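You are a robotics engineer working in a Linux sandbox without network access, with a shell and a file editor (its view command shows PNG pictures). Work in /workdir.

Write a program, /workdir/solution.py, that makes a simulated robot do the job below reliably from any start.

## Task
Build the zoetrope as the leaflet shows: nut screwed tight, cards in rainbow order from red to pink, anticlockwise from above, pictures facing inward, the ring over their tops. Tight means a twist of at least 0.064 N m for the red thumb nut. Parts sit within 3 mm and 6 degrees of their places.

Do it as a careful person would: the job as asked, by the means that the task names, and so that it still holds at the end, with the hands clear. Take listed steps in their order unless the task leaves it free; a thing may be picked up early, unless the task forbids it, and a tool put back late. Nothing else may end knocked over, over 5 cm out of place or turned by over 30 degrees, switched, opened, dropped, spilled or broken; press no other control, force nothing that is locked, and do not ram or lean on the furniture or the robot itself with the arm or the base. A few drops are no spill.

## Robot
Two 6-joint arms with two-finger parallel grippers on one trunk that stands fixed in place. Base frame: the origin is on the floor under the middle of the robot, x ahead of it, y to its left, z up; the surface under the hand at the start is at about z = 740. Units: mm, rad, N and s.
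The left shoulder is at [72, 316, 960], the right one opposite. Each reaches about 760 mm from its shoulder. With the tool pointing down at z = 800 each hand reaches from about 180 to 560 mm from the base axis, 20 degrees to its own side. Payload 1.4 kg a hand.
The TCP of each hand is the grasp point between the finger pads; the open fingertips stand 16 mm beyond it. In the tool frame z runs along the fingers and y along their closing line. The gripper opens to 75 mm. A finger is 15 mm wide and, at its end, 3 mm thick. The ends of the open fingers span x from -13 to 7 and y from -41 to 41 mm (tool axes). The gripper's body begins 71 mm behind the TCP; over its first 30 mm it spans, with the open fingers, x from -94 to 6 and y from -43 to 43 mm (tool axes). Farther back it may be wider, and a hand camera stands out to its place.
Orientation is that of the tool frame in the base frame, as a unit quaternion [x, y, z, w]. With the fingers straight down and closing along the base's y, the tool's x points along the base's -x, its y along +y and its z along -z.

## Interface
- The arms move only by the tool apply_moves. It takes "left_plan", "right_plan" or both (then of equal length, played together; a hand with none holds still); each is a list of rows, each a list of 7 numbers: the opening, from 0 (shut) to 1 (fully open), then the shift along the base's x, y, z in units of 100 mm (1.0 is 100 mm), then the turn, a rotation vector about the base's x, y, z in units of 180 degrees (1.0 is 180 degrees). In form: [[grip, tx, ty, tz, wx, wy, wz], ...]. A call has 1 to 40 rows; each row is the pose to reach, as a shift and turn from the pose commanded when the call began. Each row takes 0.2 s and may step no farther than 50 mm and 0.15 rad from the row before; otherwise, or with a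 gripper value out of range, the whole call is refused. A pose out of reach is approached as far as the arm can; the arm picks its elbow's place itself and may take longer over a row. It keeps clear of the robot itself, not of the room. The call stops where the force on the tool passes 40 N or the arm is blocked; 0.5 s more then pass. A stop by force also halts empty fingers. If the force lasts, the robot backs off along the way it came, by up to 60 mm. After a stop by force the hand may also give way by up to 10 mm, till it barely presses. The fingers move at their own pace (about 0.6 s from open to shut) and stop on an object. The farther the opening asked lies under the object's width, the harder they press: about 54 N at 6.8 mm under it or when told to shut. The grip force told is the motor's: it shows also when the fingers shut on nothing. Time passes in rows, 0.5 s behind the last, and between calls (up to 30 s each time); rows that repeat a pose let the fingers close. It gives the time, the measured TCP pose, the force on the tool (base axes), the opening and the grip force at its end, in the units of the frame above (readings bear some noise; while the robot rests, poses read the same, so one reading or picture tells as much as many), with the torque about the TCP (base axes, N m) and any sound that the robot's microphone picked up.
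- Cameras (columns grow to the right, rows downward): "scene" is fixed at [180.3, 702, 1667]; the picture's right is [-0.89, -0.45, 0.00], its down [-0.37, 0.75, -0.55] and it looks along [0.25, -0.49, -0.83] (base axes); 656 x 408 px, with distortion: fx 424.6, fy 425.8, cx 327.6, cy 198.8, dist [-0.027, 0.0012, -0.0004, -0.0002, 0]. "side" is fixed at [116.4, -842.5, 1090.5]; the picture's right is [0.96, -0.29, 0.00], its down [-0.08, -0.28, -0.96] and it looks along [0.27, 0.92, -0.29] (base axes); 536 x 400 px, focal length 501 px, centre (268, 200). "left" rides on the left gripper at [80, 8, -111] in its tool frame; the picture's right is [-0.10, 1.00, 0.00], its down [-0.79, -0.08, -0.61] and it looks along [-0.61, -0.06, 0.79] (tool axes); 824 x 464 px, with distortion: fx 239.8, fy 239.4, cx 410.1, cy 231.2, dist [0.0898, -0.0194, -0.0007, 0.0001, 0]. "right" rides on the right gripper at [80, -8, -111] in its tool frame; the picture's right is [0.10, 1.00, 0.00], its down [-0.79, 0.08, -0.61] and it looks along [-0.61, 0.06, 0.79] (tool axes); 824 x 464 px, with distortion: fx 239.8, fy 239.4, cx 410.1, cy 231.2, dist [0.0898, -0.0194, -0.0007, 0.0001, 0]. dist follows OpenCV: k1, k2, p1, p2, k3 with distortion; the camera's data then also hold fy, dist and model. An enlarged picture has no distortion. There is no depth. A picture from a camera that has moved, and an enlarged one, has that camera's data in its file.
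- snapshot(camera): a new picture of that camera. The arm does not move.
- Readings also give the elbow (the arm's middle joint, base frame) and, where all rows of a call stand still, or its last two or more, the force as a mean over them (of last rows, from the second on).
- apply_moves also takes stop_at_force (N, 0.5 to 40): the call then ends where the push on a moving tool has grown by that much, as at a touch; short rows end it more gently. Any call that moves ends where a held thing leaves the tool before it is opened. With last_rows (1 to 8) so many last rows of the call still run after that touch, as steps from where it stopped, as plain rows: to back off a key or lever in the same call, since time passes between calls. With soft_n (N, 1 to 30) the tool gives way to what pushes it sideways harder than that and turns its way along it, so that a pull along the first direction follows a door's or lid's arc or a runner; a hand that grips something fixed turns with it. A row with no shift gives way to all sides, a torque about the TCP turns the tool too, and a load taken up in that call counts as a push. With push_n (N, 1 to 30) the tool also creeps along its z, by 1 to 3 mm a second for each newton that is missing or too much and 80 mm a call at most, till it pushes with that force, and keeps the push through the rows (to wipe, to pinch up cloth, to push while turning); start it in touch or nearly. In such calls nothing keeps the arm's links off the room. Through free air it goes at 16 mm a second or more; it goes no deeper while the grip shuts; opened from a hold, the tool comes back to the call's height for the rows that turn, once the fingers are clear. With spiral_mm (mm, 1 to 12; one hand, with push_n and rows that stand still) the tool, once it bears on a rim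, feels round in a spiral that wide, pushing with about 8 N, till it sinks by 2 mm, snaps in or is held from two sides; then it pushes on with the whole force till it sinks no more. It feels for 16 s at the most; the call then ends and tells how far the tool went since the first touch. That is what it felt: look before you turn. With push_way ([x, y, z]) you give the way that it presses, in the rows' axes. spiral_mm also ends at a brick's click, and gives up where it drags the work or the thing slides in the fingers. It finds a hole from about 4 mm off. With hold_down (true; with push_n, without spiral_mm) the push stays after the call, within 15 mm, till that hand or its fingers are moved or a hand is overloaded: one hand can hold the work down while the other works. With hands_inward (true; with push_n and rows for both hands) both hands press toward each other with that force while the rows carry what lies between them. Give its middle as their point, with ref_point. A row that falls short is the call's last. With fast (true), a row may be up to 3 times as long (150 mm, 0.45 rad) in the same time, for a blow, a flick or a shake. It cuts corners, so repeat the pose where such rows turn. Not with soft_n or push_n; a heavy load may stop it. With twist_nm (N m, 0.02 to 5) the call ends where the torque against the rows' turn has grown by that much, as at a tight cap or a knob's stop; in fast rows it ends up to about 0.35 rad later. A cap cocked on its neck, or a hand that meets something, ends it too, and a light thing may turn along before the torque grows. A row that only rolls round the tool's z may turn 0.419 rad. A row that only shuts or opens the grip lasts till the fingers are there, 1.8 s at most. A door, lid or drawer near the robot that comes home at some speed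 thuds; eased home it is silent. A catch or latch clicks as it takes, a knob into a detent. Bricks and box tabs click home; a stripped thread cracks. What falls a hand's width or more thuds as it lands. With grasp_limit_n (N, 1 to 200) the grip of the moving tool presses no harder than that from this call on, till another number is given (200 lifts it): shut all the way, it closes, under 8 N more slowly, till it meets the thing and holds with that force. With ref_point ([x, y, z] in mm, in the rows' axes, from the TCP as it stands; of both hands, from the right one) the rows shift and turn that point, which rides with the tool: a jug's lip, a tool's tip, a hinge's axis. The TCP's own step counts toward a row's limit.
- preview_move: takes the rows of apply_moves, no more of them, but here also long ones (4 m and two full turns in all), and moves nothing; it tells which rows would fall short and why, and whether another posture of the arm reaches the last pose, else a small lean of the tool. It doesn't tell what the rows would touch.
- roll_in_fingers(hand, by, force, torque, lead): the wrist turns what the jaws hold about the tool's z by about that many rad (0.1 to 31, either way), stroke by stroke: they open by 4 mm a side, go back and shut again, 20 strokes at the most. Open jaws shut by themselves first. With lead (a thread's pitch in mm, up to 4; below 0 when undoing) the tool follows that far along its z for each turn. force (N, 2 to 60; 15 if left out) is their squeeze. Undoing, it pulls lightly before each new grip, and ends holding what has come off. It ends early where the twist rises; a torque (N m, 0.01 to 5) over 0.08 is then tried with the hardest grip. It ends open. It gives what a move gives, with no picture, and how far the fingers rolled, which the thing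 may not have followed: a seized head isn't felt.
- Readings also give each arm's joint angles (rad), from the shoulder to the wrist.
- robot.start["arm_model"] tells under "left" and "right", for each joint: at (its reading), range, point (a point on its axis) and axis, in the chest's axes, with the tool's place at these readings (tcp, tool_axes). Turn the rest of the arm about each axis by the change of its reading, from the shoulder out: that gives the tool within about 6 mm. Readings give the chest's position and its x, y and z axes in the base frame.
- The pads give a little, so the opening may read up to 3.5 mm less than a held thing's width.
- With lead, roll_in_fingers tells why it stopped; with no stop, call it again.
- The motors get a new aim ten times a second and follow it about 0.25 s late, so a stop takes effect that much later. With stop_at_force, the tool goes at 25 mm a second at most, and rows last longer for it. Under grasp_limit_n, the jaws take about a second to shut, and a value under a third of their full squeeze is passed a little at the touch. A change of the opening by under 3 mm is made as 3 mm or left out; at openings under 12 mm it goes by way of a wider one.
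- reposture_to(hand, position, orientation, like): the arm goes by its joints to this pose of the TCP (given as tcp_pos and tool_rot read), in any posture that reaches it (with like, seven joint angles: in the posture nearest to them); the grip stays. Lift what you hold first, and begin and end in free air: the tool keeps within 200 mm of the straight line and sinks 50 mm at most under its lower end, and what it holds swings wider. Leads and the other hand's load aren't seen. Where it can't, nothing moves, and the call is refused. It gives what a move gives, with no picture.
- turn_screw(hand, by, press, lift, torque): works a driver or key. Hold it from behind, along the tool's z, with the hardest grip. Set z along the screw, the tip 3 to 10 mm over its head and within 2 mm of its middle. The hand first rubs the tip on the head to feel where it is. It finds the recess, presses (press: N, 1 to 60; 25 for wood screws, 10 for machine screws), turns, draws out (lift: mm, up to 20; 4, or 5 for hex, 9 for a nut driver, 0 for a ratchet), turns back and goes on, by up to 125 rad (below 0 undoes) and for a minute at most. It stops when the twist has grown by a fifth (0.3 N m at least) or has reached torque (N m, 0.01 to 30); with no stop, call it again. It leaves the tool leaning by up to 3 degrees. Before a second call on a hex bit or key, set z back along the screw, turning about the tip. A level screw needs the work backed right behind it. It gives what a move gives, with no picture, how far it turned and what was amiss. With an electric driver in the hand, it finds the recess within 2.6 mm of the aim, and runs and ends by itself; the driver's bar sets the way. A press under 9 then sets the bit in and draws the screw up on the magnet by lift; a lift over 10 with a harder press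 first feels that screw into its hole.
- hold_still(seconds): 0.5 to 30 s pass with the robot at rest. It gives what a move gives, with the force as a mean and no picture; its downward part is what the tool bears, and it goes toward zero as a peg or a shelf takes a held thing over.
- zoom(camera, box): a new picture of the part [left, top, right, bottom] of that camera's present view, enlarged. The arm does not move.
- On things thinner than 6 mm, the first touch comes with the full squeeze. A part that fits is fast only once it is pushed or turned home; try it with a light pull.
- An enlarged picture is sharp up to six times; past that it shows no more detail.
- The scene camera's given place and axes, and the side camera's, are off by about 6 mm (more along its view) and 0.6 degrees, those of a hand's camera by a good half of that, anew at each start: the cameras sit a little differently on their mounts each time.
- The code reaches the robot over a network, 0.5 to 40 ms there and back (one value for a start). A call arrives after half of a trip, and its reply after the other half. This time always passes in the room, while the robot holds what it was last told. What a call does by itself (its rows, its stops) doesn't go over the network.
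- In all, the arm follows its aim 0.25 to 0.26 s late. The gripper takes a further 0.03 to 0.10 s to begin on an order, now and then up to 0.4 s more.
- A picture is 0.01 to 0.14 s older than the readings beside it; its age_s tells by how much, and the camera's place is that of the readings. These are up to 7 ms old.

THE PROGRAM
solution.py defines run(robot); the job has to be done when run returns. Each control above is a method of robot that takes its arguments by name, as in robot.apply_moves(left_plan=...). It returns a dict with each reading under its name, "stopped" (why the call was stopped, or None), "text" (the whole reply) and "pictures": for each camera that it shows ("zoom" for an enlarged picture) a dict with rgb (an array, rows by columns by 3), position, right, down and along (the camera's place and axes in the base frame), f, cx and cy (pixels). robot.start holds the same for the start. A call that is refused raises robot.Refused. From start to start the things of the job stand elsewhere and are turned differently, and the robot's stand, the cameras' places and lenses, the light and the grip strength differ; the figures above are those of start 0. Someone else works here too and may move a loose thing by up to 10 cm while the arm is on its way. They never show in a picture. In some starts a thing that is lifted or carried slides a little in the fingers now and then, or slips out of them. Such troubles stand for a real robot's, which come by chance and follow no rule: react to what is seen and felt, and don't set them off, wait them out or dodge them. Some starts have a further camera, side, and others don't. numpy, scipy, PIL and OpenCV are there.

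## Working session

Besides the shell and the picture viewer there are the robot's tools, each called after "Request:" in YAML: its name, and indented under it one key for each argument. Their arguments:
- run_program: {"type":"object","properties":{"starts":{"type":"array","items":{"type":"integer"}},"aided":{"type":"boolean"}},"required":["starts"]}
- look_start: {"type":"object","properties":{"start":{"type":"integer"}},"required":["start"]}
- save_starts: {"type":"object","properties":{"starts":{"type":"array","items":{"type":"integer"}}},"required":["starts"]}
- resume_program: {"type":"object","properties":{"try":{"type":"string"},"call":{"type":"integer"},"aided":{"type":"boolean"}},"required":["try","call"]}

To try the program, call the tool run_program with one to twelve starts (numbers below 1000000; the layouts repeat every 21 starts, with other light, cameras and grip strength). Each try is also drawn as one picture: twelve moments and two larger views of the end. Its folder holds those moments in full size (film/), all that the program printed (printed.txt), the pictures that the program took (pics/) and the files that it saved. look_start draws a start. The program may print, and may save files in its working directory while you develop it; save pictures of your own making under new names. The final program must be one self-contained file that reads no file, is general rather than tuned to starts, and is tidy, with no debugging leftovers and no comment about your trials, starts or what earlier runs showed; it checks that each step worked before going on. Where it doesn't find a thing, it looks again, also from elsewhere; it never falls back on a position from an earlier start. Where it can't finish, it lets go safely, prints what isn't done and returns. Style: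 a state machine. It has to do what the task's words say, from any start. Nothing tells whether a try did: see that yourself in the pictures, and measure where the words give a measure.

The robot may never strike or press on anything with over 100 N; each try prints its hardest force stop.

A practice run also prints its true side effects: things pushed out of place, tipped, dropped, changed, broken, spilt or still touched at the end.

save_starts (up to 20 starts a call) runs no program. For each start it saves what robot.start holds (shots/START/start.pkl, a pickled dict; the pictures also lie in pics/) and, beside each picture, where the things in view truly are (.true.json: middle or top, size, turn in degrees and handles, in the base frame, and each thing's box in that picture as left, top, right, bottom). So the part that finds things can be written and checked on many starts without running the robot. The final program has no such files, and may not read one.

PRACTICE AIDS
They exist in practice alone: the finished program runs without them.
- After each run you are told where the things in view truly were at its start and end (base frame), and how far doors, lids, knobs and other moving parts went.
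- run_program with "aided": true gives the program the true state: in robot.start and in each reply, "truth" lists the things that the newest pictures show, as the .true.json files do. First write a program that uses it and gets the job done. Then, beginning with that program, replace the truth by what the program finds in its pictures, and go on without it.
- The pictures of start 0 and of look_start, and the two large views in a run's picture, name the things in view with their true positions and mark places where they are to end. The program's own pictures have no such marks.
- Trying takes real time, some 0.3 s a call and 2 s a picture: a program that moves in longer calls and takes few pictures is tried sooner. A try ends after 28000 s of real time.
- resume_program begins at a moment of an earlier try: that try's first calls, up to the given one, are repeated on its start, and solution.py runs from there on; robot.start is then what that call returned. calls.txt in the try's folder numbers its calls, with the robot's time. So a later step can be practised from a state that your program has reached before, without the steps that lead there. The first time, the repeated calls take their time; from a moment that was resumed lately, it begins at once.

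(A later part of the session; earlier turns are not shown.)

```bash
cd /workdir && cat src/60_job.py
```

```text
# ---------------------------------------------------------------- the job

STROKE = 104 * DEG
# Level offsets of further tries at a fit.
SEARCH = [(0, 0), (0, 0), (1.2, 0), (-1.2, 0), (0, 1.2), (0, -1.2), (2.2, 0), (-2.2, 0)]
TROUBLES_PER_PART = 8


class Job:
    """The state machine. Each state does one step, checks it and names the next state."""

    def __init__(self, robot):
        self.shop = Workshop([Arm(robot, "left"), Arm(robot, "right")])
        self.state, self.troubles = "survey", collections.Counter()
        self.arm, self.grasp, self.let_go, self.rack_place, self.homes = None, None, None, None, {}
        self.tight, self.centred = False, False

    def run(self):
        while self.state != "done":
            try:
                self.state = getattr(self, self.state)()
            except MISHAPS as trouble:
                print(f"{self.state}: {trouble}")
                self.troubles[len(self.shop.stack)] += 1
                self.state = "recover" if self.setbacks < TROUBLES_PER_PART else "give_up"

    @property
    def setbacks(self):
        """How many steps have failed with the stack as it is now."""
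        return self.troubles[len(self.shop.stack)]

    def due(self):
        """The state that the build has come to."""
        shop, count = self.shop, len(self.shop.stack)
        if not count:
            return "survey"
        if self.let_go:
            return "find_part"
        if shop.off_site() or shop.holder(shop.part("stand")):
            return "place_stand"
        if count < 5:
            return ("mount_collar", "mount_turntable", "mount_collar", "start_nut")[count - 1]
        if not self.tight:
            return "reach_nut"
        if shop.waiting_cards():
            return "take_card"
        if shop.loose("ring"):
            return "return_rack" if self.strayed_racks() and self.setbacks < 3 else "fit_ring"
        if not self.centred:
            return "lift_ring"
        return "return_rack" if self.strayed_racks() else "finish"

    # -- beginning, mishaps and end

    def survey(self):
        self.shop.survey((0, 7, -7, 4, -4, 10, -10, 2)[self.setbacks] * DEG)
        return "place_stand"

    def withdraw(self):
        """Notes what a hand has lost, and brings the hands out of touch."""
        for arm in self.shop.arms:
            if arm.load:
                arm.set_grip(0)
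                arm.load.move_to(arm.pose @ arm.hold)
                if not grips(arm, arm.load):
                    self.let_go, arm.load = arm.load, None
            if arm.way_out is not None:
                if not arm.load:
                    arm.set_grip(max(arm.grip, arm.opening + 12))
                arm.back_out()
                arm.way_out = None

    def recover(self):
        """Looks for what was missed, and after a second setback at everything."""
        shop = self.shop
        self.withdraw()
        if self.setbacks == 2 and shop.stack and not self.let_go:
            shop.unseen += [thing for thing in [shop.anchor] + shop.loose(*MOUNTING_TILTS) if not shop.holder(thing)]
        while shop.unseen:
            shop.find_again(shop.unseen.pop(0))
        return self.due()

    def find_part(self):
        """Looks for a part that has left the fingers: on its seat, in its rack, then on the table."""
        shop, thing = self.shop, self.let_go
        lost_at, self.arm = level(thing.pose, TABLE), shop.free_arm(shop.axis(0))
        if thing.name != "stand":
            shop.view(self.arm, self.arm.bearing(shop.axis(0)) + 4 * DEG * (-1) ** self.setbacks,
                      self.arm.distance(shop.axis(0)) - 40, 935, 5 * DEG)
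        if thing.name == "stand" or not self.take_in(thing):
            if thing.colour:
                self.find_card(thing)
            else:
                thing.move_to(lost_at)
                shop.find_again(thing)
        self.let_go = None
        return self.due()

    def find_card(self, card):
        shop = self.shop
        card.pose = self.rack_place[0].pose @ self.rack_place[1]
        grasps = shop.card_grasps(card)
        if grasps:
            shop.travel(grasps[0].arm, grasps[0].stations(card.pose)[0], grasps[0].opening)
        if not grasps or shop.standing_card(grasps[0].arm, card, *IN_RACK) is None:
            raise Trouble(f"the {card.label} stands neither in its slot nor in its rack")
        card.join(*self.rack_place)

    def check_part(self):
        if not self.take_in(self.let_go):
            raise Trouble(f"the {self.let_go.label} is not on its seat")
        self.let_go = None
        return self.due()

    def take_in(self, thing):
        """Adds a part to the stack if it is next in turn and is seen on its seat. Tells whether it was."""
        shop, count = self.shop, len(self.shop.stack)
        if thing.colour:
            return self.card_stands(thing)
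        if thing.name == "ring":
            return not shop.waiting_cards() and self.ring_lies()
        if thing.name != ("collar", "turntable", "collar", "nut")[count - 1]:
            return False
        if thing.name != "turntable":
            shop.look_at_stack(self.arm)
        seat = SPINDLE_SEATS[count - 1]
        height = self.height_on_spindle(thing, seat + 7 * (thing.name == "nut"))
        if height is None or (abs(height - seat) > 7 and thing.name != "nut"):
            return False
        thing.join(shop.part("stand"), frame((height if thing.name == "nut" else seat) * UP))
        return True

    def height_on_spindle(self, thing, guess):
        """The height over the table at which a part is seen on the spindle, or None."""
        thing.pose, slack = upright(*self.shop.axis(guess)), 0.3 + thing.kind.outer / 40
        fit = Fit(self.shop.close_up(self.arm, thing), thing.pose, thing.kind.outlines,
                  (slack, slack, 6, 0.002, 0.002, 1e-4), 5, 0.006)
        return guess + fit.step[2] if fit.share > 0.35 else None

    def give_up(self):
        print(f"Not done: the step '{self.due()}' and those after it.")
        for action in (self.withdraw, self.shop.set_aside, self.clear_hands):
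            try:
                action()
            except MISHAPS as trouble:
                print(f"give_up: {trouble}")
        return "done"

    def clear_hands(self):
        for arm in self.shop.arms:
            self.shop.park(arm)

    def finish(self):
        self.clear_hands()
        print("The zoetrope is built.")
        return "done"

    # -- stand, collars and turntable

    def place_stand(self):
        """Carries the stand to a site that both hands reach."""
        shop, stand = self.shop, self.shop.part("stand")
        shop.set_aside(stand)
        if not shop.holder(stand):
            shop.choose_site()
            for thing in shop.loose(*MOUNTING_TILTS):
                for _ in range(3):
                    if apart(thing.place, shop.site) < thing.kind.outer + stand.kind.outer + 16:
                        shop.bring(thing)
            if not shop.off_site():
                return self.due()
            grasp = shop.reaching(shop.takings(stand, stand.resting), shop.site, 20, shop.obstacles(shop.stack))
            if not grasp:
                raise Trouble("no hand can carry the stand")
            shop.pick(grasp)
        shop.put(shop.holder(stand), shop.site)
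        if shop.off_site():
            raise Trouble("the stand is not at its site")
        return self.due()

    def mount_collar(self):
        return self.slide_on(self.shop.loose("collar")[0])

    def mount_turntable(self):
        """Parts that the turntable would hinder the hands from taking are moved before it goes on."""
        shop, turntable = self.shop, self.shop.part("turntable")
        if not shop.holder(turntable):
            shop.set_aside()
            for thing in shop.loose("collar", "nut", "ring"):
                if apart(thing.place, shop.axis(0)) < thing.kind.outer + 170:
                    shop.prepare(thing)
        return self.slide_on(turntable)

    def approach(self, thing, seat, height):
        """Fetches a part and brings it over the spindle, turned so that the hand can take it down. Returns that turn."""
        shop = self.shop
        self.arm = arm = shop.fetch(thing)
        pose = shop.setting(arm, thing, arm.hold, shop.axis(seat), height - seat, shop.obstacles(shop.stack))
        if pose is None:
            shop.set_aside()
            raise Trouble(f"the {thing.label} does not reach its seat as it is held")
        shop.travel(arm, raised(pose, height - seat) @ inverse(arm.hold))
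        return heading(pose[:3, 0])

    def hover(self, yaw, height, offset):
        """Centres the load over the spindle at a height, by looks at both."""
        shop, arm = self.shop, self.arm
        hiding = arm.load.name == "turntable"
        if hiding:
            self.look_past_load(yaw)
        for _ in range(5):
            shop.look_at_load(arm)
            (shop.peek if hiding else shop.confirm)(arm, shop.anchor)
            pose = upright(*(shop.axis(height) + (*offset, 0)), yaw)
            miss = difference(arm.pose @ arm.hold, pose)
            if math.hypot(*miss[:2]) < 0.5 and abs(miss[2]) < 2:
                break
            arm.settle(pose @ inverse(arm.hold), 0.5)
        arm.way_out = raised(arm.aimed, 5)

    def look_past_load(self, yaw):
        """Takes the load aside for a look at the stand, and back over it."""
        shop, arm = self.shop, self.arm
        shop.look_at_load(arm)
        aside = min((raised(arm.aimed, 8) @ frame((0, side, 0)) for side in (-110, 110)),
                    key=lambda pose: arm.distance(pose[:3, 3]))
        shop.travel(arm, arm.tool(arm.within_reach(aside, arm.aim)))
        shop.look_at_stack(arm)
        shop.travel(arm, upright(*shop.axis(SPINDLE_TIP + 13), yaw) @ inverse(arm.hold))

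    def slide_on(self, thing):
        """Puts a collar or the turntable on the spindle and lets it down to its seat."""
        seat = SPINDLE_SEATS[len(self.shop.stack) - 1]
        yaw = self.approach(thing, seat, SPINDLE_TIP + 13)
        for offset in SEARCH:
            self.hover(yaw, SPINDLE_TIP + 5, offset)
            if self.let_down(seat + 3):
                return self.leave_load()
            self.arm.back_out(6.0)
        raise Trouble(f"the {thing.label} does not go onto the spindle")

    def let_down(self, height):
        """Lowers the load along the spindle in growing steps. Tells whether nothing held it up."""
        arm, free = self.arm, self.arm.held_up
        for step in (12, 6, 12, 25, 25, 25):
            rest = (arm.pose @ arm.hold)[2, 3] - self.shop.axis(height)[2]
            if rest > 1.5:
                arm.move_by(-min(step, rest) * UP, 4.0 if step < 20 else 8.0)
            if arm.held_up - free > 4.5:
                return rest - min(step, rest) + arm.held_up - free < 5
        return True

    def leave_load(self):
        self.let_go = self.arm.load
        self.shop.release(self.arm)
        return "check_part"

    # -- the nut

    def start_nut(self):
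        """Presses the nut on the spindle's tip and turns it, until a light pull shows that the thread has taken."""
        shop, nut = self.shop, self.shop.part("nut")
        self.arm = arm = shop.fetch(nut)
        yaw = arm.bearing(shop.axis(0)) - heading(-inverse(arm.hold)[:3, 0])
        shop.travel(arm, upright(*shop.axis(SPINDLE_TIP + 14), yaw + 60 * DEG) @ inverse(arm.hold))
        for offset in SEARCH:
            self.hover(yaw + 60 * DEG, SPINDLE_TIP + 3, offset)
            free = arm.held_up
            arm.move_by((shop.axis(SPINDLE_TIP - 7) - (arm.pose @ arm.hold)[:3, 3])[2] * UP, 2.5)
            arm.swivel(upright(*(arm.aimed @ arm.hold)[:3, 3], yaw), arm.hold, 60 * DEG, -STROKE, 0.11)
            arm.move_by(12 * UP, 3.0)
            if self.thread_holds(free):
                arm.move_by(-9 * UP, 3.0)
                arm.load = None
                nut.join(shop.part("stand"), frame((SPINDLE_TIP - 4) * UP))
                shop.look_at_stack(arm)
                return "tighten_nut"
        raise Trouble("the nut does not take the thread")

    def thread_holds(self, free):
        """Whether the nut is still down on the spindle after the pull, which may have raised the whole stack.

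        If that cannot be seen, it goes by whether the hand is drawn down.
        """
        shop, arm, nut = self.shop, self.arm, self.arm.load
        with contextlib.suppress(Trouble):
            shop.look_at_load(arm)
        picture = shop.close_up(arm, shop.part("turntable"))
        hanging = upright(*(nut.place - (SPINDLE_TIP - 2 - TURNTABLE_SEAT) * UP))
        fit = Fit(picture.screened_by([nut]), hanging, turntable_outlines, (4, 4, 6, 0.03, 0.03, 1e-4), 8)
        if fit.share < WELL_SEEN:
            return arm.held_up - free < -2.3
        return carry(inverse(fit.pose), nut.place)[2] < SPINDLE_TIP - 0.5 - TURNTABLE_SEAT

    def nut_height(self):
        shop, nut = self.shop, self.shop.part("nut")
        shop.look_at_stack(self.arm)
        height = self.height_on_spindle(nut, nut.place[2] - shop.axis(0)[2])
        if height is None:
            raise Trouble("the nut is not seen on the spindle")
        nut.join(shop.part("stand"), frame(height * UP))
        return height

    def reach_nut(self):
        """Brings the open fingers round the nut on the spindle."""
        shop, nut = self.shop, self.shop.part("nut")
        self.arm = arm = shop.nearest_arms(nut.place)[0]
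        shop.travel(arm, backed(pinch(nut.place + nut.kind.floor * UP, arm.bearing(nut.place), 0), nut), span(nut))
        self.nut_height()
        arm.way_out = arm.aimed
        arm.steer(pinch(nut.place + nut.kind.floor * UP, arm.bearing(nut.place), 0))
        return "tighten_nut"

    def stroke(self, angle):
        """Takes a new grip on the nut and turns it clockwise. Tells how much of the angle the twist cut off."""
        arm, nut = self.arm, self.shop.part("nut")
        axis, hold = upright(*nut.place, arm.bearing(nut.place)), inverse(pinch(nut.kind.floor * UP, 0, 0))

        def roll(pose):
            return wrap(heading(-pose[:3, 0]) - arm.bearing(nut.place))

        arm.way_out = backed(arm.pose, nut)
        arm.set_grip(nut.kind.width + 10)
        arm.swivel(axis, hold, roll(arm.aimed), STROKE, 0.4, fast=True)
        arm.way_out = backed(arm.pose, nut)
        arm.set_grip(0, grasp_limit_n=15)
        self.shop.check_width(arm, nut)
        twist = {"twist_nm": 0.15} if angle > STROKE else {}
        stopped = arm.swivel(raised(axis, -3.5), hold, STROKE, STROKE - angle, 0.12, **twist)
        rest = roll(arm.pose) - (STROKE - angle)
        arm.way_out = backed(arm.pose, nut)
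        arm.set_grip(nut.kind.width + 10)
        return rest if stopped else 0.0

    def tighten_nut(self):
        """Screws the nut down until, twice running, it resists or turns the whole stand, and then a little farther.

        Either sign takes twice the twist that the task asks for.
        """
        turntable, signs = self.shop.part("turntable"), 0
        for _ in range(24):
            yaw = heading(turntable.pose[:3, 0])
            rest = self.stroke(2 * STROKE)
            seated = self.nut_height() < NUT_SEAT + 1.5
            followed = abs(wrap(yaw - heading(turntable.pose[:3, 0]), 45 * DEG)) > 4 * DEG
            signs = signs + 1 if seated and (followed or rest > (STROKE if signs else 0)) else 0
            if signs == 2:
                self.stroke(30 * DEG)
                self.tight = True
                self.shop.part("nut").join(self.shop.part("stand"), frame(NUT_SEAT * UP))
                self.arm.back_out()
                self.shop.look_at_stack(self.arm)
                return "take_card"
        raise Trouble("the nut does not come tight")

    # -- the cards

    def take_card(self):
        shop, cards = self.shop, self.shop.waiting_cards()
        if shop.holder(cards[0]):
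            return "regrip_card" if self.grasp.slipped or self.setbacks > 1 else "insert_card"
        choices = [shop.card_grasps(card) for card in cards]
        if not all(choices):
            return "haul_rack"
        if len(cards) == len(RAINBOW):
            shop.first_slot = 0
            shop.first_slot = max(range(8), key=lambda index: shop.served_in_a_row(choices, index * math.pi / 4))
        self.grasp = shop.serving(choices[0])
        if not self.grasp:
            return "spin_turntable"
        rack = cards[0].group[0]
        self.rack_place = rack, inverse(rack.pose) @ cards[0].pose
        shop.pick(self.grasp)
        return "insert_card"

    def regrip_card(self):
        arm = self.grasp.arm
        self.shop.regrip(self.grasp, self.shop.room_for_load(arm, arm.hold, self.grasp.hold))
        return "insert_card"

    def insert_card(self):
        """Brings the held card over its slot from outside and enters it."""
        shop, card = self.shop, self.shop.waiting_cards()[0]
        self.arm = arm = shop.holder(card)
        for offset in (0, 0, 0.6, -0.6, 1.2, -1.2):
            shop.travel(arm, card_tool(shop.mouth(card), arm.hold, 2.5, -25, 20, CARD_DIP))
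            self.look_at_card()
            arm.way_out = card_tool(shop.mouth(card), arm.hold, 2.5, 0, 12, CARD_DIP)
            arm.steer(arm.way_out, 6.0)
            if (self.aim_card(card, offset) and self.enter_slot(card)) or not self.lift_card():
                return "seat_card"
        raise Trouble(f"the {card.label} does not go into its slot")

    def look_at_card(self):
        """Measures the held card and the slots."""
        self.shop.look_at_load(self.arm)
        if self.grasp.slipped:
            raise Trouble(f"the {self.grasp.thing.label} has slid in the fingers")
        self.shop.look_at_stack(self.arm)

    def card_corners(self, card):
        """The lower corners of the held card in its slot's frame, that on the camera's side first."""
        near = math.copysign(CARD_SIZE[0] / 2, self.arm.hold[0, 0])
        return carry(inverse(self.shop.mouth(card)) @ self.arm.pose @ self.arm.hold, [(near, 0, 0), (-near, 0, 0)])

    def aim_card(self, card, offset):
        """Brings the card's lowest corner just over the slot, until a new look agrees. Tells whether it hangs free."""
        shop, arm = self.shop, self.arm
        for _ in range(6):
            arm.steer(card_tool(shop.mouth(card), arm.hold, 2.5, offset, 3.5, CARD_DIP))
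            if arm.held_up > 2.8:
                return False
            self.look_at_card()
            x, y, z = self.card_corners(card)[0]
            if abs(y - offset) < 0.35 and abs(CARD_SIZE[0] / 2 - abs(x) - 2.5) < 1.2 and abs(z - 3.5) < 1.5:
                break
        return True

    def enter_slot(self, card):
        """Dips the corner in, runs it against the slot's end, which gives way, and stands the card up there.

        Tells whether both corners are in.
        """
        shop, arm, turntable = self.shop, self.arm, self.shop.part("turntable")
        way = math.copysign(DEG, arm.hold[0, 0])
        arm.move_by(-(self.card_corners(card)[0, 2] + 3.5) * UP, 2.0)
        steps = [(1.2, 0, -3.5, 8), (0, 0, -3.5, 8), (0, 1, -3.5, 8), (0, 1.5, -5, 6.3), (0, 2, -6.8, 4.5),
                 (0, 2.3, -8.4, 2.5), (0, 2.5, -10, 0.5)]
        arm.play(arm.following(card_tool(shop.mouth(card, spin * way), arm.hold, along, 0, height, dip * DEG)
                               for along, spin, height, dip in steps for _ in range(2)))
        turntable.move_to(turntable.pose @ upright(0, 0, 0, 2 * way))
        depth = self.card_depth(card)
        if 4.7 < depth < 7:
            arm.move_by(-3 * UP, 2.0)
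            depth = self.card_depth(card)
        return depth >= 7

    def card_depth(self, card):
        """How deep the higher corner of the held card is in its slot, and zero if the card is beside it or held up."""
        self.shop.look_at_stack(self.arm)
        x, y, z = self.card_corners(card).T
        return -z.max() if abs(x.mean()) < 4.5 and np.abs(y).max() < 2.2 and self.arm.held_up < 3.5 else 0.0

    def lift_card(self):
        """Lifts the card off its slot. Tells whether it came free: a stack that rises with it is set down again."""
        arm, down = self.arm, self.arm.aimed
        arm.way_out = raised(down, 24)
        arm.back_out(5.0)
        if self.shop.look(arm, self.shop.anchor):
            return True
        arm.move(down, 3.0)
        self.shop.look_at_stack(arm)
        return False

    def seat_card(self):
        """Pushes the entered card to the bottom and lets it go. One that binds in its slot is pushed with a new grip."""
        arm, card, free = self.arm, self.arm.load, False
        with contextlib.suppress(Trouble):
            for _ in range(3):
                arm.move(card_tool(self.shop.mouth(card), arm.hold, 0, 0, -SLOT_DEPTH - 5, 0), 3.0)
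                down = self.card_corners(card)[:, 2].max() < 4.5 - SLOT_DEPTH
                arm.move_by(4 * UP)
                free = not down and self.lift_card()
                if down or free:
                    break
                arm.set_grip(8)
                arm.set_grip(0)
        if free:
            raise Trouble(f"the {card.label} does not go to the bottom of its slot")
        return self.leave_load()

    def card_stands(self, card):
        """Adds a card to the stack if it is seen at the bottom of its slot. Tells whether it was."""
        shop = self.shop
        shop.look_at_stack(self.arm)
        seat = shop.slot_of(card) @ frame(-SLOT_DEPTH * UP)
        card.pose = shop.part("turntable").pose @ seat
        seen = shop.standing_card(self.arm, card, *IN_SLOT)
        if seen is None or seen[2, 3] - card.place[2] > 3.5:
            return False
        card.join(shop.part("turntable"), seat)
        return True

    def spin_turntable(self):
        """Turns the turntable by a standing card so that the next slots come within reach."""
        shop, turntable = self.shop, self.shop.part("turntable")
        choices, spins = [shop.card_grasps(card) for card in shop.waiting_cards()[:4]], np.arange(-180, 181, 15) * DEG
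        counts = [shop.served_in_a_row(choices, spin) for spin in spins]
        ranks = sorted(((min(counts[max(0, i - 1):i + 2]) + counts[i], -abs(spin), spin)
                        for i, spin in enumerate(spins) if counts[i]), reverse=True)
        handles = [grasp for card in shop.stack if card.colour for grasp in shop.card_grasps(card)]
        for share, (_, _, spin), grasp in itertools.product((1, 0.5), ranks, handles):
            in_tool = grasp.hold @ inverse(grasp.thing.pose) @ turntable.pose
            arc = [turntable.pose @ upright(0, 0, 0, angle) @ inverse(in_tool) for angle in np.linspace(0, share * spin, 8)]
            if shop.workable(grasp.arm, arc + [backed(arc[-1], grasp.thing)], 14, shop.obstacles(shop.stack)):
                self.spin_by(grasp, share * spin)
                return "take_card"
        raise Trouble("no card can turn the turntable")

    def spin_by(self, grasp, spin):
        shop, arm, card, turntable = self.shop, grasp.arm, grasp.thing, self.shop.part("turntable")
        shop.close_on(grasp, 20)
        axis, arm.way_out = level(turntable.pose), None
        try:
            arm.swivel(axis, inverse(arm.aimed) @ axis, 0, spin, 0.07)
        finally:
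            done = heading((arm.pose @ grasp.hold)[:3, 0]) - heading(card.pose[:3, 0])
            turntable.move_to(turntable.pose @ upright(0, 0, 0, done))
            arm.way_out = backed(arm.pose, card)
        arm.set_grip(span(card) - 4)
        arm.back_out()
        shop.look_at_stack(arm)

    # -- racks that are too far

    def haul_rack(self):
        shop = self.shop
        rack = next(card.group[0] for card in shop.waiting_cards() if not shop.card_grasps(card))
        if not shop.draw_rack(rack, self.homes.setdefault(rack, rack.pose)):
            shop.make_room(rack)
        elif not all(map(shop.card_grasps, rack.group[1:])):
            raise Trouble("the rack is still too far")
        return "take_card"

    def strayed_racks(self):
        """The racks that are far from their places, and that a push across their length brings nearer."""
        return [rack for rack, home in self.homes.items() if apart(rack.place, home[:3, 3]) > RACK_LEEWAY
                and abs(carry(inverse(rack.pose), home[:3, 3])[1]) > 10]

    def return_rack(self):
        """Pushes an emptied rack back to where it stood."""
        shop, rack = self.shop, self.strayed_racks()[0]
        arm = shop.nearest_arms(rack.place)[0]
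        push = next(shop.pushes(arm, rack.pose, self.homes[rack], shop.obstacles([rack]), PUSH_STARTS), None)
        if push is None:
            raise Trouble("the rack cannot be pushed back")
        shop.push(arm, rack, push)
        if rack in self.strayed_racks():
            raise Trouble("the rack is not back in its place")
        return self.due()

    # -- the ring

    def fit_ring(self):
        """Lowers the ring until it rests with the cards' tops in its groove, and shifts it until it is centred."""
        yaw, arm = self.approach(self.shop.part("ring"), RING_SEAT, CARD_TOP + 18), self.arm
        for offset in 2 * np.array(SEARCH):
            self.hover(yaw, CARD_TOP + 5, offset)
            self.touch_down()
            miss = self.ring_miss()
            if self.ring_is_down(miss):
                break
            arm.back_out(6.0)
        else:
            raise Trouble("the ring does not go over the cards")
        for _ in range(5):
            if miss is None or math.hypot(*miss[:2]) < 0.9:
                break
            rested = shifted(arm.aimed, -miss * (1, 1, 0))
            arm.move(raised(rested, 7), 3.0)
            arm.move(rested, 2.0)
            miss = self.ring_miss()
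        return self.leave_load()

    def touch_down(self):
        """Lowers the load until something holds it up, and leaves a light push on it."""
        arm = self.arm
        for step in (10, *[3] * 7):
            arm.move_by(-step * UP, 2.5)
            if arm.held_up > 4:
                return arm.move_by((arm.held_up - 2.5) * UP, 2.0)
        raise Trouble(f"nothing bears the {arm.load.label}")

    def ring_miss(self):
        """How far the resting ring is from its seat, or None. The nut's depth is taken from the ring's, which is better seen."""
        shop, ring, nut = self.shop, self.shop.part("ring"), self.shop.part("nut")
        shop.look_at_stack(self.arm)
        picture = shop.close_up(self.arm, ring)
        fit = Fit(picture, ring.pose, ring_outlines, (4, 4, 4, 0.03, 0.03, 1e-4), 4)
        if fit.share < WELL_SEEN:
            return None
        ring.pose, height = fit.pose, fit.pose[2, 3] - shop.axis(RING_SEAT)[2]
        middle = Fit(picture.screened_by(shop.things, nut), raised(nut.pose, height), nut_outlines,
                     (5, 5, 1e-3, 1e-3, 1e-3, 1e-4), 5)
        return np.r_[ring.place[:2] - middle.pose[:2, 3], height]

    def ring_is_down(self, miss):
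        return miss is not None and miss[2] < 4 and lean(self.shop.part("ring").pose) < 3 * DEG

    def ring_lies(self):
        """Adds the ring to the stack if it is seen on the cards, and notes whether it is centred. Tells whether it was seen."""
        ring, stand = self.shop.part("ring"), self.shop.part("stand")
        ring.pose = upright(*self.shop.axis(RING_SEAT))
        miss = self.ring_miss()
        if miss is not None:
            leeway = 1.8 + 0.2 * self.troubles[len(stand.group) + 1]
            self.centred = self.ring_is_down(miss) and math.hypot(*miss[:2]) < leeway
            ring.join(stand, inverse(stand.pose) @ ring.pose)
        return miss is not None

    def lift_ring(self):
        """Takes the ring off again, as it does not lie evenly."""
        shop, ring = self.shop, self.shop.part("ring")
        self.troubles[len(shop.stack)] += 1
        grasp = next(shop.distinct_grasps(shop.nearest_arms(ring.place), ring, level(ring.pose), MOUNTING_TILTS["ring"],
                                          shop.obstacles(shop.stack)), None)
        if grasp is None or self.setbacks >= TROUBLES_PER_PART:
            raise Trouble("the ring does not lie evenly on the cards")
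        shop.pick(grasp)
        return "fit_ring"


def run(robot):
    Job(robot).run()
```

```bash
cd /workdir && cat src/00_head.py src/10_arm.py
```

```text
"""Builds the zoetrope of the leaflet with two soft arms and their hand cameras.

The program surveys the table, calibrates both arms on what it sees, and then runs a
state machine through the leaflet's steps. Every pick and every fit is aimed by a
close look and checked afterwards. Units are mm, rad and N, in the base frame.
"""
import collections
import contextlib
import functools
import itertools
import math

import cv2
import numpy as np
from scipy.optimize import linear_sum_assignment
from scipy.spatial import ConvexHull

DEG = math.pi / 180
TABLE = 740.0
UP = np.array([0.0, 0.0, 1.0])


class Trouble(Exception):
    """A step did not work out."""


# A fit or a plan that has nothing to go on ends in a ValueError.
MISHAPS = (Trouble, ValueError)


# ---------------------------------------------------------------- rigid motions

def turn(vector):
    """Rotation matrix of a rotation vector."""
    return cv2.Rodrigues(np.array(vector, float))[0]


def turn_vector(matrix):
    """Rotation vector of a rotation matrix."""
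    axis = np.array([matrix[2, 1] - matrix[1, 2], matrix[0, 2] - matrix[2, 0],
                     matrix[1, 0] - matrix[0, 1]]) / 2
    sine, cosine = np.linalg.norm(axis), (np.trace(matrix) - 1) / 2
    if sine < 1e-4 and cosine < 0:
        return cv2.Rodrigues(np.array(matrix))[0].ravel()
    return axis * (math.atan2(sine, cosine) / sine) if sine > 1e-12 else axis


def frame(position=(0, 0, 0), rotation=None):
    """4 x 4 pose from a position and a rotation matrix."""
    pose = np.eye(4)
    pose[:3, 3] = position
    if rotation is not None:
        pose[:3, :3] = rotation
    return pose


def upright(x, y, z=TABLE, yaw=0.0):
    return frame((x, y, z), turn((0, 0, yaw)))


def inverse(pose):
    return np.linalg.inv(pose)


def carry(pose, points):
    """Points given in a frame, as seen from outside it."""
    return np.asarray(points, float) @ pose[:3, :3].T + pose[:3, 3]


def shifted(pose, shift):
    return frame(shift) @ pose


def raised(pose, height):
    return shifted(pose, height * UP)


def tipped(point, angle):
    """A turn about the line along x through a point."""
    return frame(point, turn((angle, 0, 0))) @ frame(-np.asarray(point))


def nudge(step):
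    """Pose of a small motion given as shift and rotation vector."""
    return frame(step[:3], turn(step[3:6]))


def into_frame(pose):
    """Matrix that turns a small motion of a frame into one of a frame at `pose` within it."""
    rotation, skew = pose[:3, :3].T, np.cross(np.eye(3), pose[:3, 3])
    return np.block([[rotation, -rotation @ skew], [np.zeros((3, 3)), rotation]])


def difference(start, end):
    """Shift and rotation vector from one pose to another, in the outer axes."""
    return np.r_[end[:3, 3] - start[:3, 3], turn_vector(end[:3, :3] @ start[:3, :3].T)]


def blend(start, end, share):
    step = difference(start, end) * share
    return frame(start[:3, 3] + step[:3], turn(step[3:]) @ start[:3, :3])


def heading(vector):
    return math.atan2(vector[1], vector[0])


def wrap(angle, period=2 * math.pi):
    return (angle + period / 2) % period - period / 2


def apart(a, b):
    """Level distance between two points."""
    return math.hypot(a[0] - b[0], a[1] - b[1])


def lean(pose):
    """Angle between a frame's z and the vertical."""
    return math.acos(min(1.0, pose[2, 2]))


def level(pose, z=None):
    """The upright pose nearest to another."""
    return upright(*pose[:2, 3], pose[2, 3] if z is None else z, heading(pose[:3, 0]))


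def tool_axes(facing, tilt=0.0, roll=0.0):
    """Fingers down with the camera looking along `facing`, tips tilted that way, then rolled."""
    return turn((0, 0, facing)) @ turn((0, -tilt, 0)) @ turn((0, 0, roll)) @ np.diag([-1.0, 1, -1])


# ---------------------------------------------------------------- the hand's shape

TIP = 16.0
PAD_X = -1.0
FULL_OPENING = 75.0


class Hull:
    """A convex solid that tells how far points are outside it."""

    def __init__(self, corners):
        self.corners = np.array(corners, float)
        self.planes = np.unique(ConvexHull(self.corners).equations.round(4), axis=0)

    def distance(self, points):
        return (points @ self.planes[:, :-1].T + self.planes[:, -1]).max(-1)

    def hides(self, eye, points, margin):
        """Which points are behind the solid, grown by a margin, for an eye outside it."""
        start, end = (p @ self.planes[:, :-1].T + self.planes[:, -1] - margin for p in (eye, points))
        crossing = start / (start - end + 1e-9)
        enters = np.where(start > 0, np.where(end < 0, crossing, 1), 0).max(-1)
        return enters < np.where((start <= 0) & (end > 0), crossing, 1).min(-1)


def box_corners(*spans):
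    return np.array(list(itertools.product(*spans)), float)


FINGERTIPS = box_corners((-7.1, 5.5), (0,), (TIP,))


def finger_corners(opening):
    """Corner sets of the tips and roots of both fingers, in the tool frame."""
    sections = [(TIP, -7.1, 2.9), (-11.2, -30.0, 7.8), (-58.0, -70.0, 28.0)]
    levels = [box_corners((back, 5.5), (opening / 2, opening / 2 + thick), (z,))
              for z, back, thick in sections]
    return [np.vstack(levels[i:i + 2]) * (1, side, 1) for side in (-1, 1) for i in (0, 1)]


def body_corners(opening):
    wide = max(45.0, opening / 2 + 30)
    return box_corners((-94, 7), (-wide, wide), (-101, -57))


@functools.lru_cache(maxsize=None)
def hand_solids(opening):
    """The hand as convex solids: fingers, body, wrist, camera and its bar."""
    rest = [box_corners((-90, 0), (-45, 45), (-260, -100)),
            box_corners((62, 108), (-24, 24), (-140, -96)),
            box_corners((0, 70), (-14, 14), (-130, -108))]
    return [Hull(c) for c in finger_corners(opening) + [body_corners(opening)] + rest]


# ---------------------------------------------------------------- one arm

JOINTS = [0, 1, 3, 4, 5, 6]
STRAIGHT_ELBOW, LEAST_ELBOW = 14 * DEG, 28 * DEG
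# Spread of the calibration terms: joint zeros, mount shift and turn, sag, camera turn, tool shift.
FAULT_SPREAD = np.r_[[2 * DEG] * 6, [8.0] * 3, [1 * DEG] * 3, [0.5 * DEG] * 3,
                     [0.35 * DEG] * 3, [1.0] * 3]
USUAL_SAG = np.array([0.2, 0.6, 0.5]) * DEG
JOINT_STIFFNESS = np.array([400, 400, 400, 10, 10, 10]) * 1000.0


def quaternion_matrix(quaternion):
    x, y, z, w = np.array(quaternion, float) / np.linalg.norm(quaternion)
    skew = np.array([[0, -z, y], [z, 0, -x], [-y, x, 0]])
    return np.eye(3) + 2 * w * skew + 2 * skew @ skew


def nearest_rotation(matrix):
    u, _, vt = np.linalg.svd(np.array(matrix, float))
    return u @ vt


class Arm:
    """Kinematics, calibration, motion and camera of one arm.

    `chain` gives poses as the robot reads them, `tool` where the fingers truly are.
    """

    def __init__(self, robot, name):
        self.robot, self.name = robot, name
        model, chest = robot.start["arm_model"][name], np.array(robot.start["chest position"])
        self.zero = np.array(model["at"])[JOINTS]
        self.limits = np.array(model["range"])[JOINTS] + (0.03, -0.03)
        self.pivots = np.array(model["point"])[JOINTS] + chest
        self.axes = np.array(model["axis"])[JOINTS]
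        self.axes /= np.linalg.norm(self.axes, axis=1)[:, None]
        self.home = frame(model["tcp"] + chest, nearest_rotation(model["tool_axes"]).T)
        self.base = self.pivots[0]
        self.side = math.copysign(1, self.base[1])
        self.faults, self.inward = np.zeros(len(FAULT_SPREAD)), 0.0
        self.read(robot.start)
        self.aim, self.grip, self.unsure = self.joints.copy(), self.opening, False
        self.lens = Picture(robot.start["pictures"][name])
        self.mount = inverse(self.chain(self.joints)[0]) @ self.lens.read_pose
        self.camera_shift = np.zeros(3)
        self.load, self.hold, self.firm, self.way_out, self.parked = None, None, True, None, False
        self.table_tone = np.array([0.1, 0.24, 4.9])

    # -- kinematics

    def chain(self, joints):
        """Tool pose, joint axes and joint points of the ideal arm."""
        pose, axes, pivots = np.eye(4), [], []
        for axis, pivot, angle in zip(self.axes, self.pivots, joints - self.zero):
            axes.append(pose[:3, :3] @ axis)
            pivots.append(carry(pose, pivot))
            rotation = turn(axis * angle)
            pose = pose @ frame(pivot - rotation @ pivot, rotation)
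        return pose @ self.home, np.array(axes), np.array(pivots)

    def tool(self, joints, faults=None):
        """True tool pose at these joint readings."""
        faults = self.faults if faults is None else faults
        pivots = self.chain(joints)[2]
        outward = pivots[1, :2] - self.base[:2]
        levers = (pivots[5, :2] - pivots[1:4, :2]) @ outward / np.linalg.norm(outward)
        bent = joints + faults[:6] + np.r_[0, (USUAL_SAG + faults[12:15]) * levers / 400, 0, 0]
        mounting = frame(self.base) @ nudge(faults[6:12]) @ frame(-self.base)
        return mounting @ self.chain(bent)[0] @ frame(faults[18:21])

    def camera_in_tool(self, faults=None):
        faults = self.faults if faults is None else faults
        return frame(TIP * UP, turn(faults[15:18])) @ shifted(self.mount, self.camera_shift - TIP * UP)

    def note_pitch(self):
        """Notes how much farther inward the tool of the stretched arm points than it reads."""
        joints = np.array([0, 55, 40, 80, 90, 0]) * DEG
        ideal, axes, _ = self.chain(joints)
        self.inward = max(0.0, difference(ideal, self.tool(joints))[3:] @ axes[3])

    def clamp(self, joints):
        """Readings short of the joints' stops, which elbow and wrist meet the sooner the more the tool points inward."""
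        joints = np.clip(joints, *self.limits.T)
        joints[2] = max(joints[2], LEAST_ELBOW + self.inward)
        joints[3] = min(joints[3], self.limits[3, 1] - self.inward * (1 + 0.35 / (joints[2] - STRAIGHT_ELBOW)))
        return joints

    def solve(self, pose, seed=None, as_read=False):
        """Joint readings that bring the tool to a pose, or None where it is out of reach."""
        joints = self.first_guess(pose) if seed is None else seed.copy()
        weights = np.array([1, 1, 1, 200, 200, 200.0])
        last = np.inf
        for count in range(30):
            ideal, axes, pivots = self.chain(joints)
            error = difference(ideal if as_read else self.tool(joints), pose) * weights
            size = np.linalg.norm(error)
            if size < 0.02:
                return joints
            if count > 5 and size > 0.9 * last:
                break
            last = size
            jacobian = np.vstack([np.cross(axes, ideal[:3, 3] - pivots).T, axes.T]) * weights[:, None]
            step = np.linalg.solve(jacobian.T @ jacobian + 9 * np.eye(6), jacobian.T @ error)
            joints = joints + step * min(1, 0.5 / np.abs(step).max())
            joints = joints if as_read else self.clamp(joints)
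        return joints if as_read else None

    def first_guess(self, pose):
        wrist = carry(pose, (-44, 0, -200))
        joints = np.array([heading(wrist - self.base) * self.axes[0, 2], 0.6, 1.3, 1.0, math.pi / 2, 0])
        ideal, axes, _ = self.chain(joints)
        rest = ideal[:3, :3].T @ pose[:3, :3]
        roll = math.atan2(rest[1, 0] - rest[0, 1], rest[0, 0] + rest[1, 1])
        joints[5] = np.clip(roll * np.sign(axes[5] @ ideal[:3, 2]), -2, 2)
        return joints

    def bearing(self, point):
        return heading(np.asarray(point)[:2] - self.base[:2])

    def distance(self, point):
        return apart(point, self.base)

    def polar(self, bearing, radius, z, tilt=0.0, roll=0.0, swivel=0.0):
        """A tool pose given round the arm's base; `swivel` turns the tilted tool about the vertical."""
        position = (self.base[0] + radius * math.cos(bearing), self.base[1] + radius * math.sin(bearing), z)
        return frame(position, tool_axes(bearing + swivel, tilt, roll))

    # -- readings

    def read(self, reply):
        name = self.name
        pose = frame(reply[name + "_tcp_pos"], quaternion_matrix(reply[name + "_tool_rot"]))
        self.joints = self.solve(pose, np.array(reply[name + "_joint angles"])[JOINTS], as_read=True)
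        self.opening = reply[name + "_opening"]

    @property
    def pose(self):
        return self.tool(self.joints)

    @property
    def aimed(self):
        return self.tool(self.aim)

    # -- motion

    def play(self, path, grip=None, **options):
        """Runs through joint readings, one a row. Tells whether a twist that was asked for stopped it."""
        self.grip = self.grip if grip is None else grip
        for first in range(0, len(path), 40):
            part, origin = path[first:first + 40], self.chain(self.aim)[0]
            steps = [difference(origin, self.chain(joints)[0]) for joints in part]
            rows = [[min(1.0, self.grip / FULL_OPENING), *(s[:3] / 100), *(s[3:] / math.pi)] for s in steps]
            try:
                reply = self.robot.apply_moves(**{self.name + "_plan": np.array(rows).tolist()}, **options)
            except self.robot.Refused as refusal:
                raise Trouble(f"a move of the {self.name} arm was refused: {refusal}") from None
            self.read(reply)
            self.aim = (self.joints if reply["stopped"] else part[-1]).copy()
            if reply["stopped"] and "twist_nm" in options and "torque" in reply["stopped"]:
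                return True
            if reply["stopped"]:
                self.unsure = True
                raise Trouble(f"the {self.name} arm was stopped: {reply['stopped']}")
        return False

    def paced(self, start, along, count):
        """At least `count` rows along a path from share 0 to 1, eased at both ends."""
        count = max(1, math.ceil(count))
        while True:
            times = np.arange(1, count + 1) / count
            path = [along(t - 0.3 * math.sin(2 * math.pi * t) / (2 * math.pi)) for t in times]
            poses = [self.chain(joints)[0] for joints in [start] + path]
            steps = np.array([difference(a, b) for a, b in zip(poses, poses[1:])])
            if np.linalg.norm(steps[:, :3], axis=1).max() < 48 and np.linalg.norm(steps[:, 3:], axis=1).max() < 0.145:
                return path
            if count > 200:
                raise Trouble(f"the {self.name} arm has no smooth way")
            count = math.ceil(count * 1.2)

    def following(self, poses, seed=None):
        """Joint readings for tool poses that lie close to each other."""
        path = [self.aim if seed is None else seed]
        for pose in poses:
            path.append(self.solve(pose, path[-1]))
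            if path[-1] is None:
                raise Trouble(f"the {self.name} arm cannot reach along its way")
        return path[1:]

    def line(self, goal, pace):
        """Rows of a straight move from the aimed pose; `pace` is in mm a row."""
        start, step = self.aimed, difference(self.aimed, goal)
        count = 1.3 * max(np.linalg.norm(step[:3]) / pace, np.linalg.norm(step[3:]) / min(0.12, pace / 100))
        return self.paced(self.aim, lambda share: self.following([blend(start, goal, share)])[0], count)

    def move(self, goal, pace=12.0, grip=None):
        self.play(self.line(goal, pace), grip)

    def move_by(self, shift, pace=8.0, grip=None):
        self.move(shifted(self.aimed, shift), pace, grip)

    def back_out(self, pace=8.0):
        """Leaves the work by the way that was noted for it."""
        self.move(self.tool(self.within_reach(self.way_out, self.aim)), pace)

    def steer(self, goal, pace=8.0):
        """Moves so that the tool itself, which trails its aim, comes to a pose."""
        step, aimed = difference(self.pose, goal), self.aimed
        self.move(frame(aimed[:3, 3] + step[:3], turn(step[3:]) @ aimed[:3, :3]), pace)

    def settle(self, goal, within=0.8):
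        for _ in range(3):
            step = difference(self.pose, goal)
            if np.linalg.norm(step[:3]) < within and np.linalg.norm(step[3:]) < within * DEG:
                return
            self.steer(goal)

    def swivel(self, axis, in_tool, start, end, pace, grip=None, **options):
        """Turns about the z of a frame, which lies at `in_tool` in the tool; `pace` is in rad a row."""
        angles = np.linspace(start, end, math.ceil(abs(end - start) / pace) + 1)
        poses = [axis @ upright(0, 0, 0, angle) @ inverse(in_tool) for angle in angles]
        approach = self.line(poses[0], 8.0)
        return self.play(approach + self.following(poses[1:], approach[-1]), grip, **options)

    def pressing(self, joints, force):
        """The aim at which the soft joints, held at these readings, press the fingertips on with a force."""
        pose, axes, pivots = self.chain(joints)
        return joints + np.cross(axes, carry(pose, TIP * UP) - pivots) @ force / JOINT_STIFFNESS

    @property
    def astray(self):
        """How far the tool is from its aim."""
        return math.dist(self.pose[:3, 3], self.aimed[:3, 3])

    @property
    def held_up(self):
        """How far the tool stands above its aim."""
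        return self.pose[2, 3] - self.aimed[2, 3]

    def within_reach(self, pose, seed=None):
        """Joint readings for a pose, tilted outward and then drawn toward the base as far as the reach demands."""
        inward = np.r_[self.base[:2] - pose[:2, 3], 0] / self.distance(pose[:3, 3])
        for tilt, pull in [(tilt, 0) for tilt in range(0, 21, 3)] + [(21, pull) for pull in range(0, 260, 15)]:
            rotation = turn(np.cross(UP, inward) * tilt * DEG) @ pose[:3, :3]
            joints = self.solve(frame(pose[:3, 3] + pull * inward, rotation), seed)
            if joints is not None:
                return joints
        return self.aim if seed is None else seed

    def above(self, joints, height):
        pose = self.tool(joints)
        return self.within_reach(raised(pose, height - pose[2, 3]), joints) if height > pose[2, 3] else joints

    def through(self, stations, pace=38.0):
        """Rows from the aimed joint readings by way of others."""
        path = [self.aim]
        for station in stations:
            start = path[-1]
            step = difference(self.chain(start)[0], self.chain(station)[0])
            count = 1.3 * max(np.linalg.norm(step[:3]) / pace, np.linalg.norm(step[3:]) / 0.14,
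                              abs(station[2] - start[2]) / 0.1)
            if count > 0.01:
                path += self.paced(start, lambda share: start + share * (station - start), count + 1)
        return path[1:]

    def go_through(self, stations, grip=None):
        """Moves through free air by way of joint readings and comes to rest, where an unsure aim shows again."""
        self.play(self.through(stations) + stations[-1:] * 2, grip)
        for _ in range(2):
            if self.unsure or self.astray > 6:
                self.play([self.aim] * 4)
        if self.unsure or self.astray > 12:
            self.aim, self.unsure = self.joints.copy(), self.load is not None

    def set_grip(self, opening, **options):
        self.play([self.aim], opening, **options)

    # -- camera

    def snapshot(self):
        return self.placed(self.robot.snapshot(camera=self.name)["pictures"][self.name])

    def close_up(self, points):
        """An enlarged picture that holds these points."""
        seen = carry(inverse(self.pose @ self.camera_in_tool()), points)
        pixels = self.lens.pixels(seen)
        size = np.array([self.lens.width, self.lens.height], float)
        half = size / 2 * np.clip((np.ptp(pixels, axis=0) / size).max(), 1 / 6, 0.8)
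        middle = np.clip((pixels.min(0) + pixels.max(0)) / 2, half, size - half)
        box = [int(v) for v in np.r_[middle - half, middle + half].round()]
        return self.placed(self.robot.zoom(camera=self.name, box=box)["pictures"]["zoom"])

    def placed(self, data):
        picture = Picture(data)
        picture.arm, picture.opening = self, self.opening
        picture.joints = self.solve(picture.read_pose @ inverse(self.mount), self.joints, as_read=True)
        picture.locate()
        return picture
```

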